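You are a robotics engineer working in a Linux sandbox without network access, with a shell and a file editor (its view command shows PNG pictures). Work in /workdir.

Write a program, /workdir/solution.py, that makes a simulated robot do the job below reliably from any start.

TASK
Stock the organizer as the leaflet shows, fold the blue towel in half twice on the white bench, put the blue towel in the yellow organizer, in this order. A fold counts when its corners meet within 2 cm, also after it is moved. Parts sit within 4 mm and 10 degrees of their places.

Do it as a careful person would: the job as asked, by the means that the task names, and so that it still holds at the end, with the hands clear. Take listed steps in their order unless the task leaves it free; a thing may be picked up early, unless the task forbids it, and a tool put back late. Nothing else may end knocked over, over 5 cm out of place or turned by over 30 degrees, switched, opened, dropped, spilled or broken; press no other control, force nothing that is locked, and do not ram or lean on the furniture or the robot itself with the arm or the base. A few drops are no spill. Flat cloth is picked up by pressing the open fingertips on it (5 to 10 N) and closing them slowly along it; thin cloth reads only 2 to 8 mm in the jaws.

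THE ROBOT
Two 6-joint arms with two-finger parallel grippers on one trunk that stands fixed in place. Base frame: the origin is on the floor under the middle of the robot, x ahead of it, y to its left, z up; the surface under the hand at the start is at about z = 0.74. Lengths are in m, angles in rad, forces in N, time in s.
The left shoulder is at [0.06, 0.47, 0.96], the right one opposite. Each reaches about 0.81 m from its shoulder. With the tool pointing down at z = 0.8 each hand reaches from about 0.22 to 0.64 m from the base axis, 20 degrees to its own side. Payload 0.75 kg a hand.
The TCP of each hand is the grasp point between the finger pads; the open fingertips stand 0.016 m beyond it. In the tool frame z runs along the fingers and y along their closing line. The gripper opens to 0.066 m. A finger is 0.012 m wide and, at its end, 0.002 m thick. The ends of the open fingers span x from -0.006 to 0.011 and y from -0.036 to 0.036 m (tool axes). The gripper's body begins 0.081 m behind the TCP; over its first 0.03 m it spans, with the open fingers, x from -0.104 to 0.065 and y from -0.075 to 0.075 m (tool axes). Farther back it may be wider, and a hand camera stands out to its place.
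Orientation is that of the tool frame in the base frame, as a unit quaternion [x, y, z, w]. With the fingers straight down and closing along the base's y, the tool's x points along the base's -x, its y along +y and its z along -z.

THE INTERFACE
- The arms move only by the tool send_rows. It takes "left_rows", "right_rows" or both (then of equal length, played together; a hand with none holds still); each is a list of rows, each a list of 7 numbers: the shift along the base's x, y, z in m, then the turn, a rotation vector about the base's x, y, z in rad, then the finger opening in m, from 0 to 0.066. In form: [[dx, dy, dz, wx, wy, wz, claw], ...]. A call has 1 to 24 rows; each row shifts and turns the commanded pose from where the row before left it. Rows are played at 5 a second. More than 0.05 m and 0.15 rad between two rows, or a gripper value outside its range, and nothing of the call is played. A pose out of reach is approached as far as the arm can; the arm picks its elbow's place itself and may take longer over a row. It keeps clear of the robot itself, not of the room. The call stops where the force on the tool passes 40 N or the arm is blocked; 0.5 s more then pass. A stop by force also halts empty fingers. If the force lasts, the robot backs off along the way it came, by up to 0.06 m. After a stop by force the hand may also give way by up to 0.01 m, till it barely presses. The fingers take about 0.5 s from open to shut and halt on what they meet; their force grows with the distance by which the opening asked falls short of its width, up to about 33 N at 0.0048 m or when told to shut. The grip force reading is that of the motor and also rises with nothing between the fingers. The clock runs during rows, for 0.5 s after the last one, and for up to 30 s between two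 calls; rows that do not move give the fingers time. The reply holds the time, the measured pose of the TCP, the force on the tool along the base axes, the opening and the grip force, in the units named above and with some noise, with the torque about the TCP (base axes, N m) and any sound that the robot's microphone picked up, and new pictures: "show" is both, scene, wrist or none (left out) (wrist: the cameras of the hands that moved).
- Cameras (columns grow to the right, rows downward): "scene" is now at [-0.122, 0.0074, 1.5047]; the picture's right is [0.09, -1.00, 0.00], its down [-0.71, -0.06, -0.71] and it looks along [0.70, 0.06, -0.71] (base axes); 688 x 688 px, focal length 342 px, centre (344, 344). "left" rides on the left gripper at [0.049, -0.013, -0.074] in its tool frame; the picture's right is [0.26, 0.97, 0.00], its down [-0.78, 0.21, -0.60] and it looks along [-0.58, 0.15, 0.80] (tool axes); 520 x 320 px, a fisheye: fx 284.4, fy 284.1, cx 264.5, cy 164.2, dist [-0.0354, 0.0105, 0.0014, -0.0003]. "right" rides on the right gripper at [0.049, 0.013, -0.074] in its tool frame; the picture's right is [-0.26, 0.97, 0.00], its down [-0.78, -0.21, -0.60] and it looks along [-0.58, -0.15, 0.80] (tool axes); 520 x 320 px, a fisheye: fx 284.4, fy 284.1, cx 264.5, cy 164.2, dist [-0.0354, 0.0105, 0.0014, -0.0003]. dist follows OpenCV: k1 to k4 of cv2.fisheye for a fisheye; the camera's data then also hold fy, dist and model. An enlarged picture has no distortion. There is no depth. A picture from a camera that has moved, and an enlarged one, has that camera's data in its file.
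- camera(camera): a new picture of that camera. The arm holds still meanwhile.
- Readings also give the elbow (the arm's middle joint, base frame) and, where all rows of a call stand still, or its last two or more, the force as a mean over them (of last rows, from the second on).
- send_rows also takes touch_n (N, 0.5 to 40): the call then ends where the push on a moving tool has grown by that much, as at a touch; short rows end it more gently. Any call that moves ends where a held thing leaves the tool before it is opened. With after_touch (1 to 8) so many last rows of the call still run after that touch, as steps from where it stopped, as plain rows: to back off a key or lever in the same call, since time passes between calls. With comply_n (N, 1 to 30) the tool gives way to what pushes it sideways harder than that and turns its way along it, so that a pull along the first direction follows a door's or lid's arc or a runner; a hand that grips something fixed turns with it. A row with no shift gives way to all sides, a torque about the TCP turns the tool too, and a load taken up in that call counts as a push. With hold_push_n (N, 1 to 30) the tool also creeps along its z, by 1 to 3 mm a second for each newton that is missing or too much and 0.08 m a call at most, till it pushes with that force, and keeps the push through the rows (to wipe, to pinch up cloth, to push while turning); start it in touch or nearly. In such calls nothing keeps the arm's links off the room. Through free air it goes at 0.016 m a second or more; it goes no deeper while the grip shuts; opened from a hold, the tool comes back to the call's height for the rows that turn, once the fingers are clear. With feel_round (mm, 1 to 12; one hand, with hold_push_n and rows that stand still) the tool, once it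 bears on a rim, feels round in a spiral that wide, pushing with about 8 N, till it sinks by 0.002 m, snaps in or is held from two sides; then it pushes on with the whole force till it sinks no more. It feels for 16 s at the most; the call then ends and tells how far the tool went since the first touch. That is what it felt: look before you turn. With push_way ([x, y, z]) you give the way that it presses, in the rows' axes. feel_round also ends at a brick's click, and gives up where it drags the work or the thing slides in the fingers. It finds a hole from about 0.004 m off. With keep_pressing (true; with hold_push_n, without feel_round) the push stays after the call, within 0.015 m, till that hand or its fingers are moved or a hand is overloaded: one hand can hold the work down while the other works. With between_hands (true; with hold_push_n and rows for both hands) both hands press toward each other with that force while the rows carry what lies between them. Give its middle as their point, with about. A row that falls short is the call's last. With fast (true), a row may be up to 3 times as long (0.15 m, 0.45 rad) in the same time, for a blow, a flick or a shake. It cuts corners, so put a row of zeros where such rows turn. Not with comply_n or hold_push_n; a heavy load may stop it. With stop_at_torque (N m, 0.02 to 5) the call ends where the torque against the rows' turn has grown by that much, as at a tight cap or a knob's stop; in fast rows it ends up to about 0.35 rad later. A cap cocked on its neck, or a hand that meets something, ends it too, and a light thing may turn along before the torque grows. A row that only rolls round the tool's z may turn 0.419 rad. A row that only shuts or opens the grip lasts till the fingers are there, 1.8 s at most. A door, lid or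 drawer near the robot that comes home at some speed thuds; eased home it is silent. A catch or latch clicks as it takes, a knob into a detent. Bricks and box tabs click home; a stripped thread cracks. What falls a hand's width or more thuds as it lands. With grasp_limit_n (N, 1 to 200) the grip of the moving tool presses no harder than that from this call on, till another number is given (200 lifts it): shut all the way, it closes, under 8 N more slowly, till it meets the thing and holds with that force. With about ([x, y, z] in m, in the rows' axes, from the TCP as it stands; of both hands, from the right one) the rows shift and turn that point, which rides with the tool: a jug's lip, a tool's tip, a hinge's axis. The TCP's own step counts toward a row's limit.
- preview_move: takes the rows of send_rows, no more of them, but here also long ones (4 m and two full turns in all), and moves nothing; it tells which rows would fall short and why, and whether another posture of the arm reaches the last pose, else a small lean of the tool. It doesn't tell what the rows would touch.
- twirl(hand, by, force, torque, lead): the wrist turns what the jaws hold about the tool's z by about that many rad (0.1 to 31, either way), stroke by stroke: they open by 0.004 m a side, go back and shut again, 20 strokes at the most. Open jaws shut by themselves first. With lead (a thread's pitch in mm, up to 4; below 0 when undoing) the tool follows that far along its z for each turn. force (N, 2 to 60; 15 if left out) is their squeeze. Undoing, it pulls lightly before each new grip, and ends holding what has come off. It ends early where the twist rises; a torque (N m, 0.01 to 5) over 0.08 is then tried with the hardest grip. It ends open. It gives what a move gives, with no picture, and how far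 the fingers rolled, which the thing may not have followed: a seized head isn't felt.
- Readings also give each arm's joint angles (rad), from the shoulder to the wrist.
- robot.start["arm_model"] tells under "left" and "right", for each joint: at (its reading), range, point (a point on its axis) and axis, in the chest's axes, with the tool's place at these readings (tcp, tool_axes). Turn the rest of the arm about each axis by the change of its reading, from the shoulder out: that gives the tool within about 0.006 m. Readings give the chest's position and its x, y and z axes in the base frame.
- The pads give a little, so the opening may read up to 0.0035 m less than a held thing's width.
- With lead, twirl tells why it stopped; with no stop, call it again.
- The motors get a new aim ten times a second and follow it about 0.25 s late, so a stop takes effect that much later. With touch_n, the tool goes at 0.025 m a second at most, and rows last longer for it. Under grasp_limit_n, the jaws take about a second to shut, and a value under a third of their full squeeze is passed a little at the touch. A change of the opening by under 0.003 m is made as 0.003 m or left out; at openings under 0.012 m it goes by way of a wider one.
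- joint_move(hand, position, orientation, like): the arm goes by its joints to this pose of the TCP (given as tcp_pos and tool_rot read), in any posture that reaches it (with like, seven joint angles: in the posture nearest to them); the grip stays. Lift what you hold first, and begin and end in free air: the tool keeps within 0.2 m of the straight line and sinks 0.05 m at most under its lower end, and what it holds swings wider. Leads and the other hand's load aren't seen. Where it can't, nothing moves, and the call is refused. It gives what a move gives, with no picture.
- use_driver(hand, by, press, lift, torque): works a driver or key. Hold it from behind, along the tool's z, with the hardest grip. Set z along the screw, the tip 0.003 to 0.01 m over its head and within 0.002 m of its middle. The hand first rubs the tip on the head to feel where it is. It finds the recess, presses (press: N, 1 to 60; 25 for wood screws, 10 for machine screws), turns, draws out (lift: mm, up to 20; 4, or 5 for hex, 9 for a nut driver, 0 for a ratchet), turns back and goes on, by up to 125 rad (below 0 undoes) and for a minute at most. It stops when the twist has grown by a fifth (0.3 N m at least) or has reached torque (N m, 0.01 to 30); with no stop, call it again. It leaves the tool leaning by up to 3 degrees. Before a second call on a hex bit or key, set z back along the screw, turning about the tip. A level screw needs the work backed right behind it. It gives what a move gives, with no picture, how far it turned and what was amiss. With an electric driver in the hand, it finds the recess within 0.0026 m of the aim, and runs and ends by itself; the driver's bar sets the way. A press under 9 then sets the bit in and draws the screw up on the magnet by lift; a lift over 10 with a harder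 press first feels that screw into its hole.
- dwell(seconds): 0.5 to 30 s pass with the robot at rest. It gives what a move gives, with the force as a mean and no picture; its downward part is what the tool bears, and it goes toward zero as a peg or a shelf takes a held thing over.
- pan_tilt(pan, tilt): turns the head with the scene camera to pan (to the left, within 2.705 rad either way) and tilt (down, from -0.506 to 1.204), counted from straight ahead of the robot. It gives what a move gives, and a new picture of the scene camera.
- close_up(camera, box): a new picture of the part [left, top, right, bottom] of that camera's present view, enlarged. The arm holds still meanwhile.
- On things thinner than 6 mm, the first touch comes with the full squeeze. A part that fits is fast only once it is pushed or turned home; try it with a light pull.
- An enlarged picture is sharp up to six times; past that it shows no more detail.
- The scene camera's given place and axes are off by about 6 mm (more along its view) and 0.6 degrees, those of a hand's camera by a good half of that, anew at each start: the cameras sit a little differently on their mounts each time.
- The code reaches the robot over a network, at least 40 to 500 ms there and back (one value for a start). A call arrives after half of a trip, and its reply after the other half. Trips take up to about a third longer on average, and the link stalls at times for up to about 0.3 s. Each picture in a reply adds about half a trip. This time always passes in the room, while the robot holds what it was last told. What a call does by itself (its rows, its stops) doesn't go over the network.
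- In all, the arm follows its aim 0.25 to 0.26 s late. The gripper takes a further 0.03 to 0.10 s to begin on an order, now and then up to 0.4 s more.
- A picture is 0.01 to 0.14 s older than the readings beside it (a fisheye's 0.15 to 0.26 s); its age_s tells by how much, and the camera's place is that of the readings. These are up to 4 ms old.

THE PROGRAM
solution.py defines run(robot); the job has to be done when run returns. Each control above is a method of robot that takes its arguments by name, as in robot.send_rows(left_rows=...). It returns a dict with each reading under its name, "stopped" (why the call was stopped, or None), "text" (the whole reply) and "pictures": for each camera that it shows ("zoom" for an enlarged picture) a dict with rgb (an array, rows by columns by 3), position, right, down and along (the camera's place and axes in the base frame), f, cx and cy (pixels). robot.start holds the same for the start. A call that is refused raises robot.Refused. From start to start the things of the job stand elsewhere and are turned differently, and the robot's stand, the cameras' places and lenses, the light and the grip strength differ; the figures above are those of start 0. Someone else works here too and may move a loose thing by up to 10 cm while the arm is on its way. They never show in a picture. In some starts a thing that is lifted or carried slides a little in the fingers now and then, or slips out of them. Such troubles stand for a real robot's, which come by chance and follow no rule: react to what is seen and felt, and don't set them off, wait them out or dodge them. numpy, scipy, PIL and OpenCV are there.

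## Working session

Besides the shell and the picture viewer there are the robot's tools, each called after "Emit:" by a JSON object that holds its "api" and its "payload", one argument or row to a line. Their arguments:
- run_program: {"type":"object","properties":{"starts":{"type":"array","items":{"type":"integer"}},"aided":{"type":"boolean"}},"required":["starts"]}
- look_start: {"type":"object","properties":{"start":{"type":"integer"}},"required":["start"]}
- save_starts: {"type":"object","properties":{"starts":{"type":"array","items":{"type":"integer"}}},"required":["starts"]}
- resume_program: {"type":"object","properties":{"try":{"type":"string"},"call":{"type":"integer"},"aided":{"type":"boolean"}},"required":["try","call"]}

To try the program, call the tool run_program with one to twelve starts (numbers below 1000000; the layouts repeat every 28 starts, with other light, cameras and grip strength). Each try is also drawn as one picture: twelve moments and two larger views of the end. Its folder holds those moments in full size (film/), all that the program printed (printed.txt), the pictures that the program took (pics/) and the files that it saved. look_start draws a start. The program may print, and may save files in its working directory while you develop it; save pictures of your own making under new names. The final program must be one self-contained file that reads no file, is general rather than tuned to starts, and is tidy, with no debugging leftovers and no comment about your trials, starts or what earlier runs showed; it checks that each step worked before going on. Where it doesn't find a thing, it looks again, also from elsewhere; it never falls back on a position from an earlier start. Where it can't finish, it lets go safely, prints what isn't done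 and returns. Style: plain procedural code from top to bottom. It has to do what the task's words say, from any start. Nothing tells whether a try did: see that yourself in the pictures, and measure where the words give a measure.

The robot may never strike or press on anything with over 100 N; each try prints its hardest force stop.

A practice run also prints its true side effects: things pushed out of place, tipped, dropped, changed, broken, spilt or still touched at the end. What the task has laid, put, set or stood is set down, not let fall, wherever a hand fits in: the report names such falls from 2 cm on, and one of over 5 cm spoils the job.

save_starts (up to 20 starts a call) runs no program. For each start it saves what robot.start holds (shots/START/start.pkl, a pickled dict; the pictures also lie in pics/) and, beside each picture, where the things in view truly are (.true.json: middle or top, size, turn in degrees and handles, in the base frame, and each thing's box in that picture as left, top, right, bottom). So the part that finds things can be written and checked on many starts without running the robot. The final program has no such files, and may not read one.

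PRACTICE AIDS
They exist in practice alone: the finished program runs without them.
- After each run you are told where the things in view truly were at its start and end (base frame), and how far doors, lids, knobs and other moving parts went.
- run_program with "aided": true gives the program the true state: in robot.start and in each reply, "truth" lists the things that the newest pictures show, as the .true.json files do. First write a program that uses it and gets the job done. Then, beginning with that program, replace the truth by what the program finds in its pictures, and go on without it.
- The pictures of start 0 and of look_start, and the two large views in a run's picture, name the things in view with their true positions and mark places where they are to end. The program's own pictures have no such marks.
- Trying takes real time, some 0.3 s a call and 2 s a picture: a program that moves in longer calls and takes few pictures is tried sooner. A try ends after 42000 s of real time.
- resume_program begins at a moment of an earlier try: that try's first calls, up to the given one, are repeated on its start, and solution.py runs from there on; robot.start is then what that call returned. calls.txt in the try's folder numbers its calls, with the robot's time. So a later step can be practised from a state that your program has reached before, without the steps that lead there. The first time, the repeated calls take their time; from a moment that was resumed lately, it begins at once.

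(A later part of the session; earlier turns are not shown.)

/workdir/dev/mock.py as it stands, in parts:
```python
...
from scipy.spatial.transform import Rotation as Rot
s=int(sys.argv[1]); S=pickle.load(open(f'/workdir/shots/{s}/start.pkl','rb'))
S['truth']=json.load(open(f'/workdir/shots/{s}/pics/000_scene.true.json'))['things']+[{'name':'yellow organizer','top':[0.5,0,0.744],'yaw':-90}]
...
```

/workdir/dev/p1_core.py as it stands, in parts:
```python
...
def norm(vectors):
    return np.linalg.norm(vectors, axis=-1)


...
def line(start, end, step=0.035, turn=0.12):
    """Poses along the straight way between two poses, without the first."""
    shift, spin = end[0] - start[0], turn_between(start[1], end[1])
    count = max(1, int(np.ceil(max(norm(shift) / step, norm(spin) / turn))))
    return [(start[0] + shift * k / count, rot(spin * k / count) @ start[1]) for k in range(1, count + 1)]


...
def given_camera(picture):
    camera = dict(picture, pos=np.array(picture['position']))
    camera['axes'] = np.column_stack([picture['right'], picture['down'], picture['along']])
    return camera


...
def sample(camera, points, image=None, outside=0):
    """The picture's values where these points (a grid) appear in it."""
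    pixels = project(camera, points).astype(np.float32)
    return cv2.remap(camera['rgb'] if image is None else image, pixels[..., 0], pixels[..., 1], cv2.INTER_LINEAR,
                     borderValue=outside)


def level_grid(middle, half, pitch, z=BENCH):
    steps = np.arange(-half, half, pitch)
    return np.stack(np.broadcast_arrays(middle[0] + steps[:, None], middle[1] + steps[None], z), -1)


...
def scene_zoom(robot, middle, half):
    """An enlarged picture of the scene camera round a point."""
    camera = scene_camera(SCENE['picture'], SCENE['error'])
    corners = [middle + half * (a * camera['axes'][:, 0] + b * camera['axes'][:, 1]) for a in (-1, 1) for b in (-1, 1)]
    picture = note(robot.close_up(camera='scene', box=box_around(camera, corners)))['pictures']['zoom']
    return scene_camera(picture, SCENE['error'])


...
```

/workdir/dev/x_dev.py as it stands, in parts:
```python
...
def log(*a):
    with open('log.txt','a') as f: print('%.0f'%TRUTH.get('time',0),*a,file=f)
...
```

View /workdir/view/a.png

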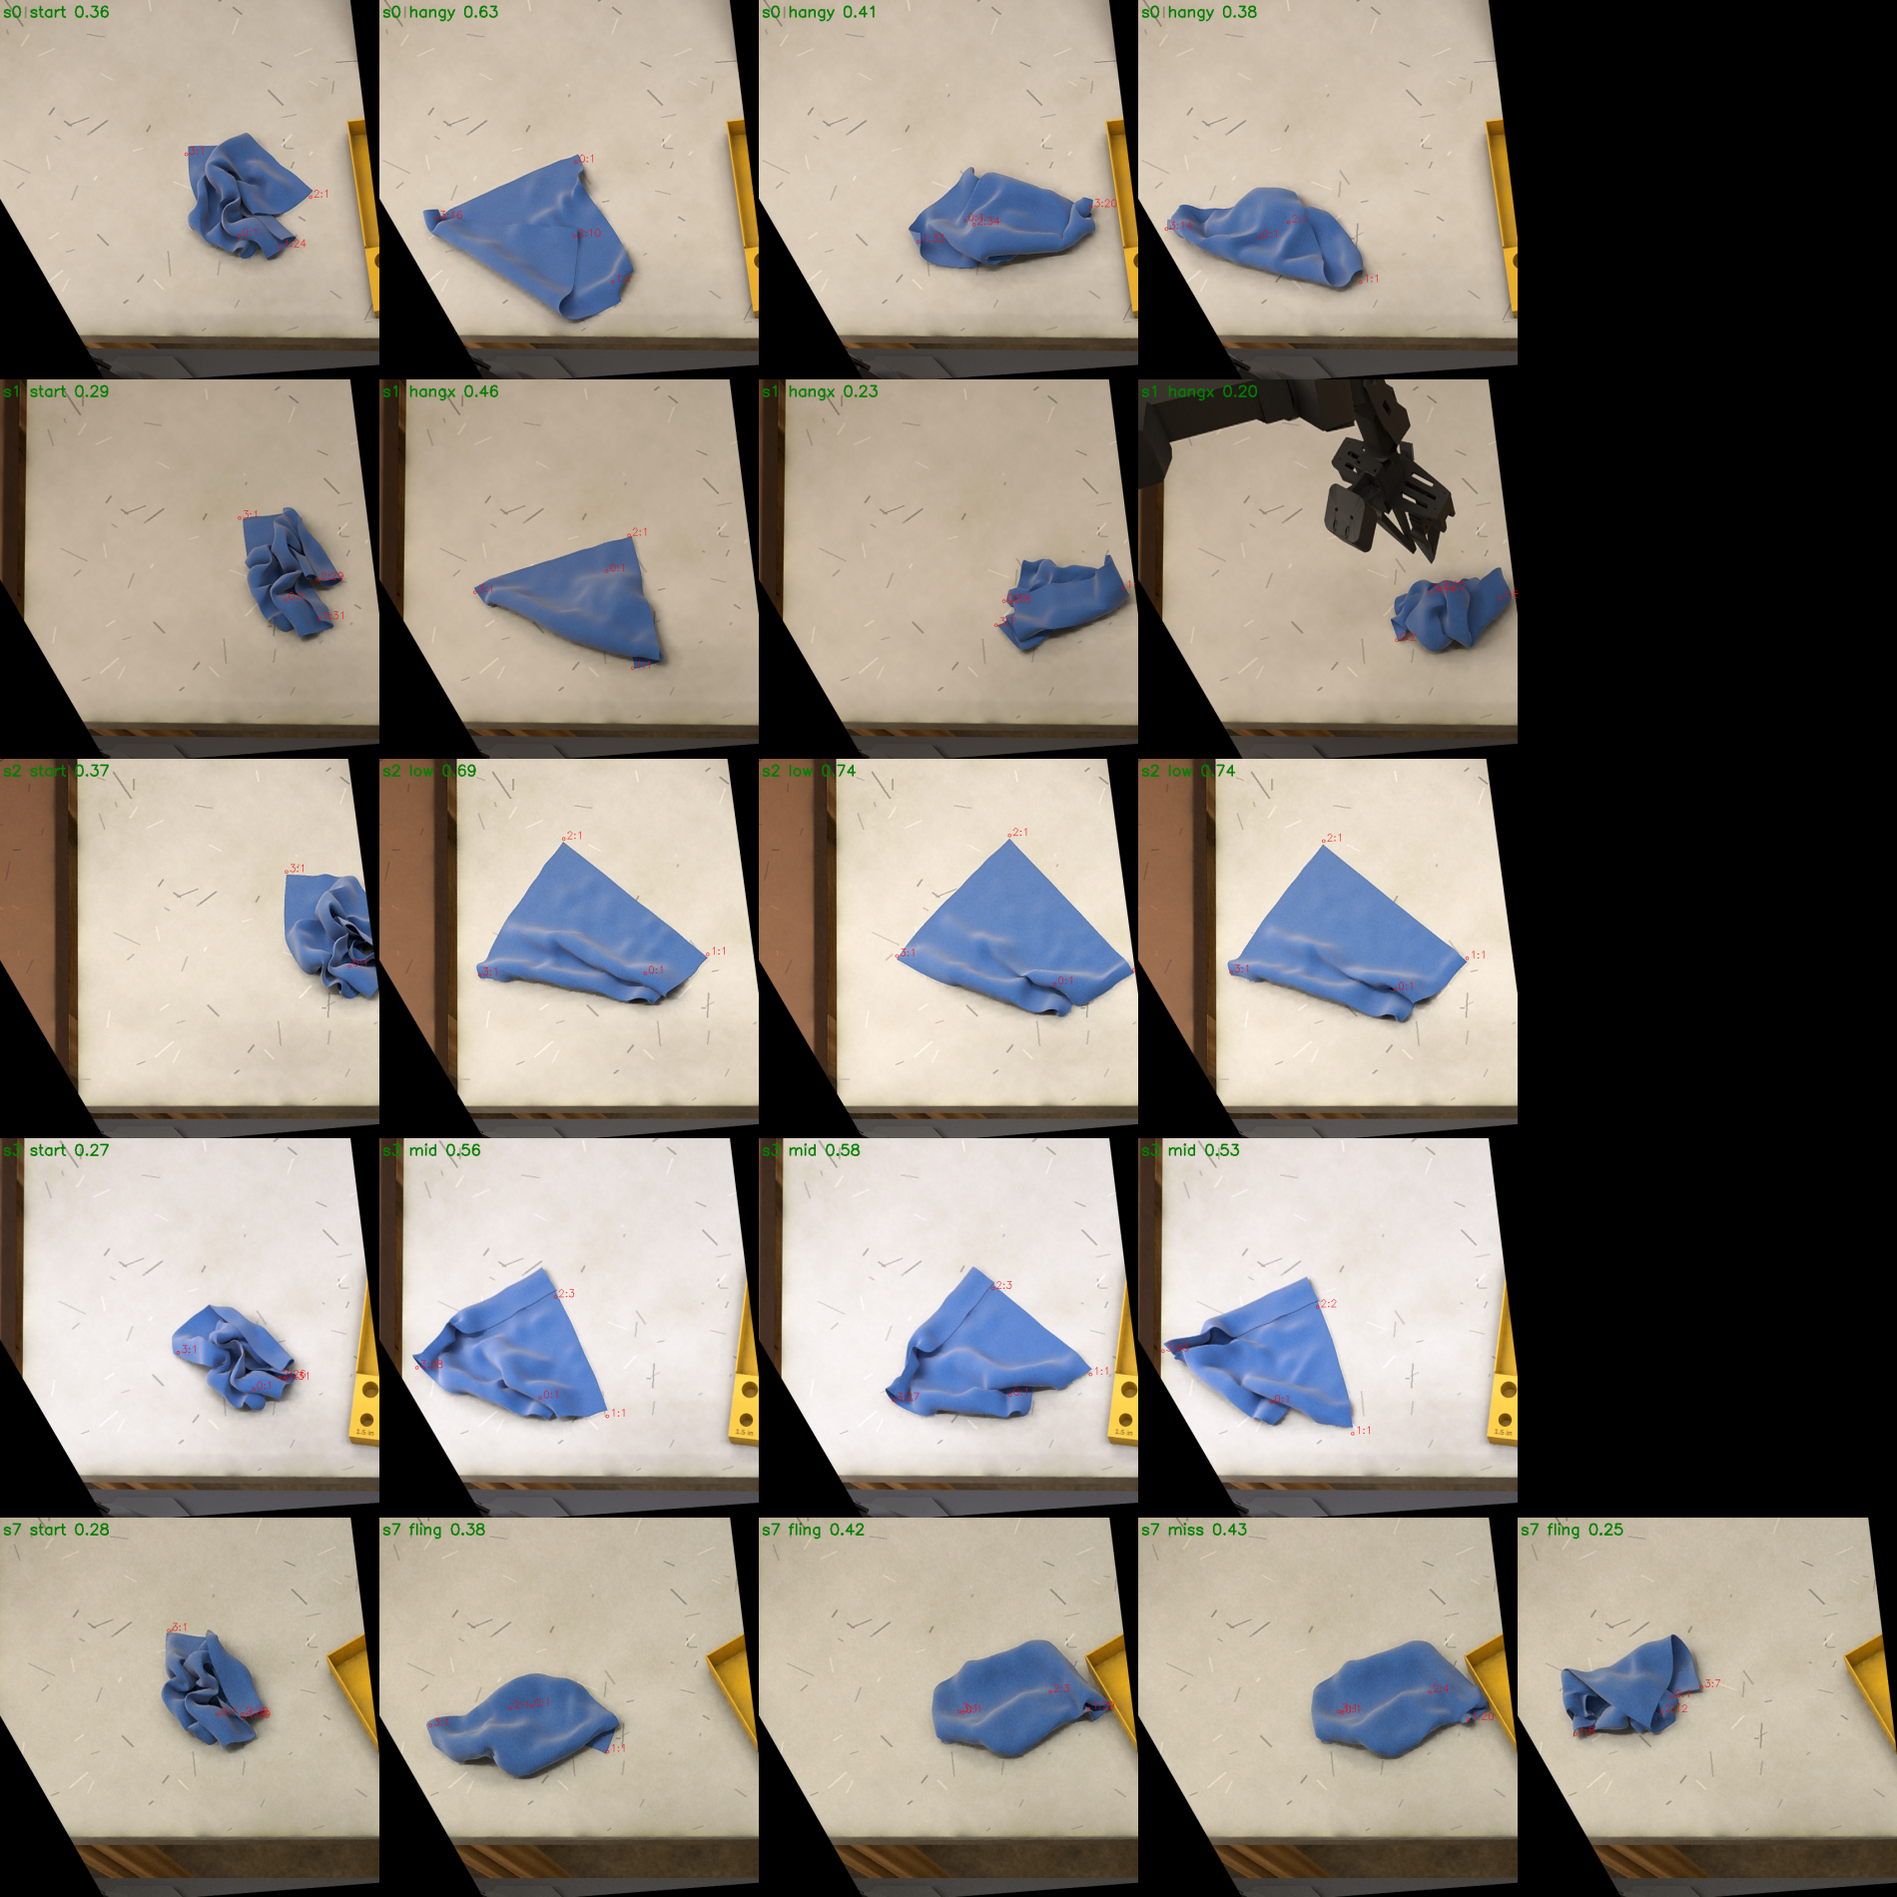

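```bash
cd /workdir
python3 - <<'E'
import pickle,glob,numpy as np,cv2
exec(open('dev/p1_core.py').read())
for d in sorted(glob.glob('runs/012*')):
    C=np.array([pickle.load(open(f,'rb'))[1]['own_corners'] for f in sorted(glob.glob(d+'/top*.pkl'))])
    print(d,[round(float(norm(C[:,a]-C[:,b]).max()),3) for a,b in((0,1),(1,2),(2,3),(3,0),(0,2),(1,3))])
ims=[]
for f in ('012_start0/top01','012_start3/top02','012_start2/top02'):
    cam,t=pickle.load(open(f'runs/{f}.pkl','rb')); g=level_grid(t['centre'],0.25,0.0008,0.743); im=sample(cam,g)[::-1,::-1]
    v=np.log(cv2.GaussianBlur(im[...,1:].astype(np.float32).sum(2),(0,0),0.8)+5)
    e=np.clip(128+1500*(v-cv2.GaussianBlur(v,(0,0),4)),0,255).astype(np.uint8)
    ims.append(np.vstack([im[...,::-1],np.dstack([e]*3)]))
cv2.imwrite('view/a.png',np.hstack(ims))
E
```

```text
runs/012_start0 [0.225, 0.168, 0.243, 0.263, 0.145, 0.347]
runs/012_start1 [0.218, 0.238, 0.295, 0.239, 0.115, 0.315]
runs/012_start2 [0.144, 0.333, 0.297, 0.298, 0.297, 0.427]
runs/012_start3 [0.156, 0.234, 0.27, 0.2, 0.193, 0.342]
runs/012_start7 [0.236, 0.191, 0.228, 0.184, 0.163, 0.321]
```

View /workdir/view/a.png

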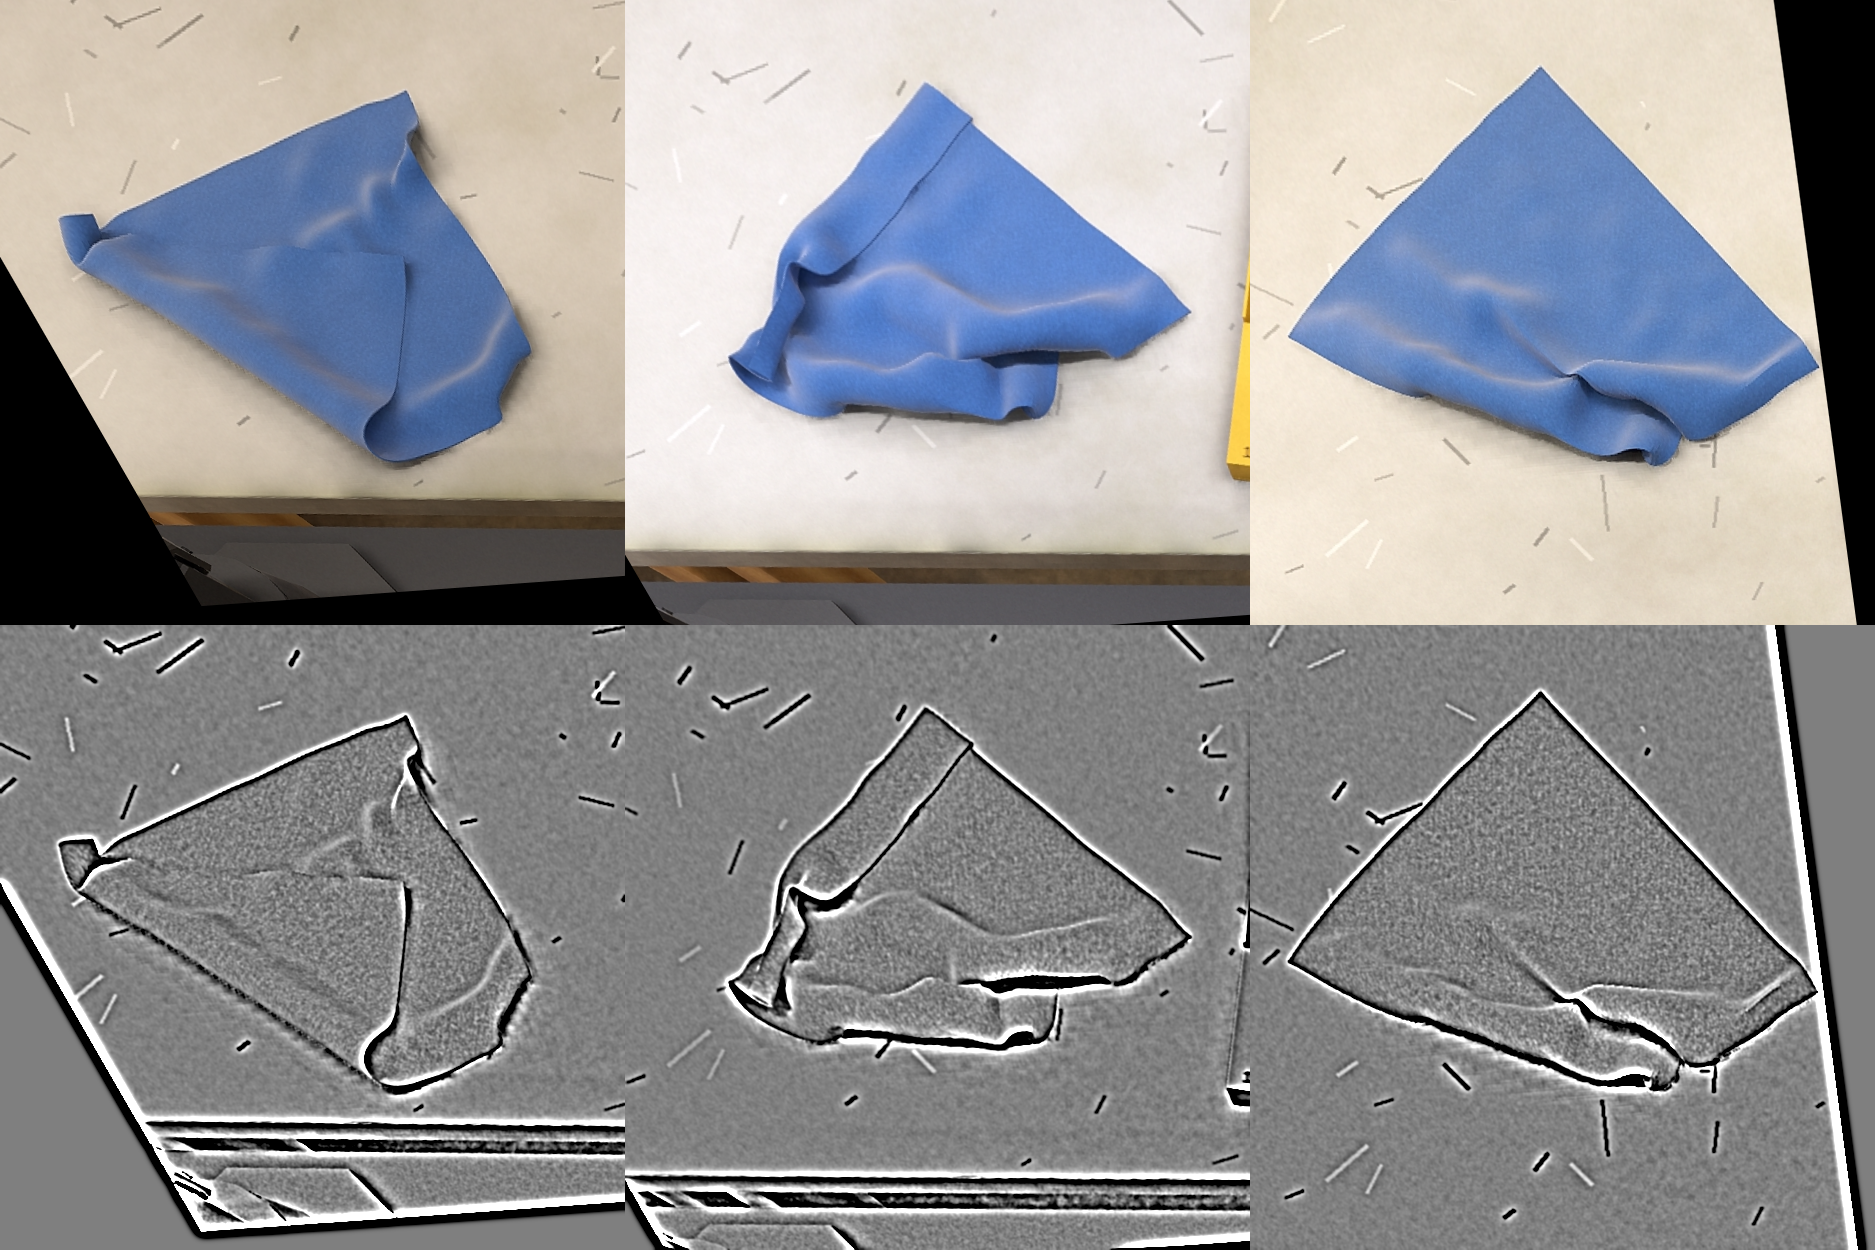

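```bash
cd /workdir; python3 - <<'E'
import pickle,glob,json
exec(open('dev/p1_core.py').read())
ims=[]
for s in range(28):
    S=pickle.load(open(f'shots/{s}/start.pkl','rb')); cam=given_camera(S['pictures']['scene'])
    xs=np.arange(1.05,0.18,-0.004); ys=np.arange(0.9,-0.7,-0.004)
    g=np.stack(np.broadcast_arrays(xs[:,None],ys[None],0.74),-1); im=sample(cam,g)[...,::-1].copy()
    for x in (0.6,0.8): cv2.line(im,(0,int((1.05-x)/0.004)),(400,int((1.05-x)/0.004)),(0,160,0),1)
    cv2.putText(im,str(s),(4,20),0,0.7,(0,0,255),2); ims.append(im)
cv2.imwrite('view/a.png',np.vstack([np.hstack(ims[i:i+4]) for i in range(0,28,4)]))
E
```

```text
(no output)
```

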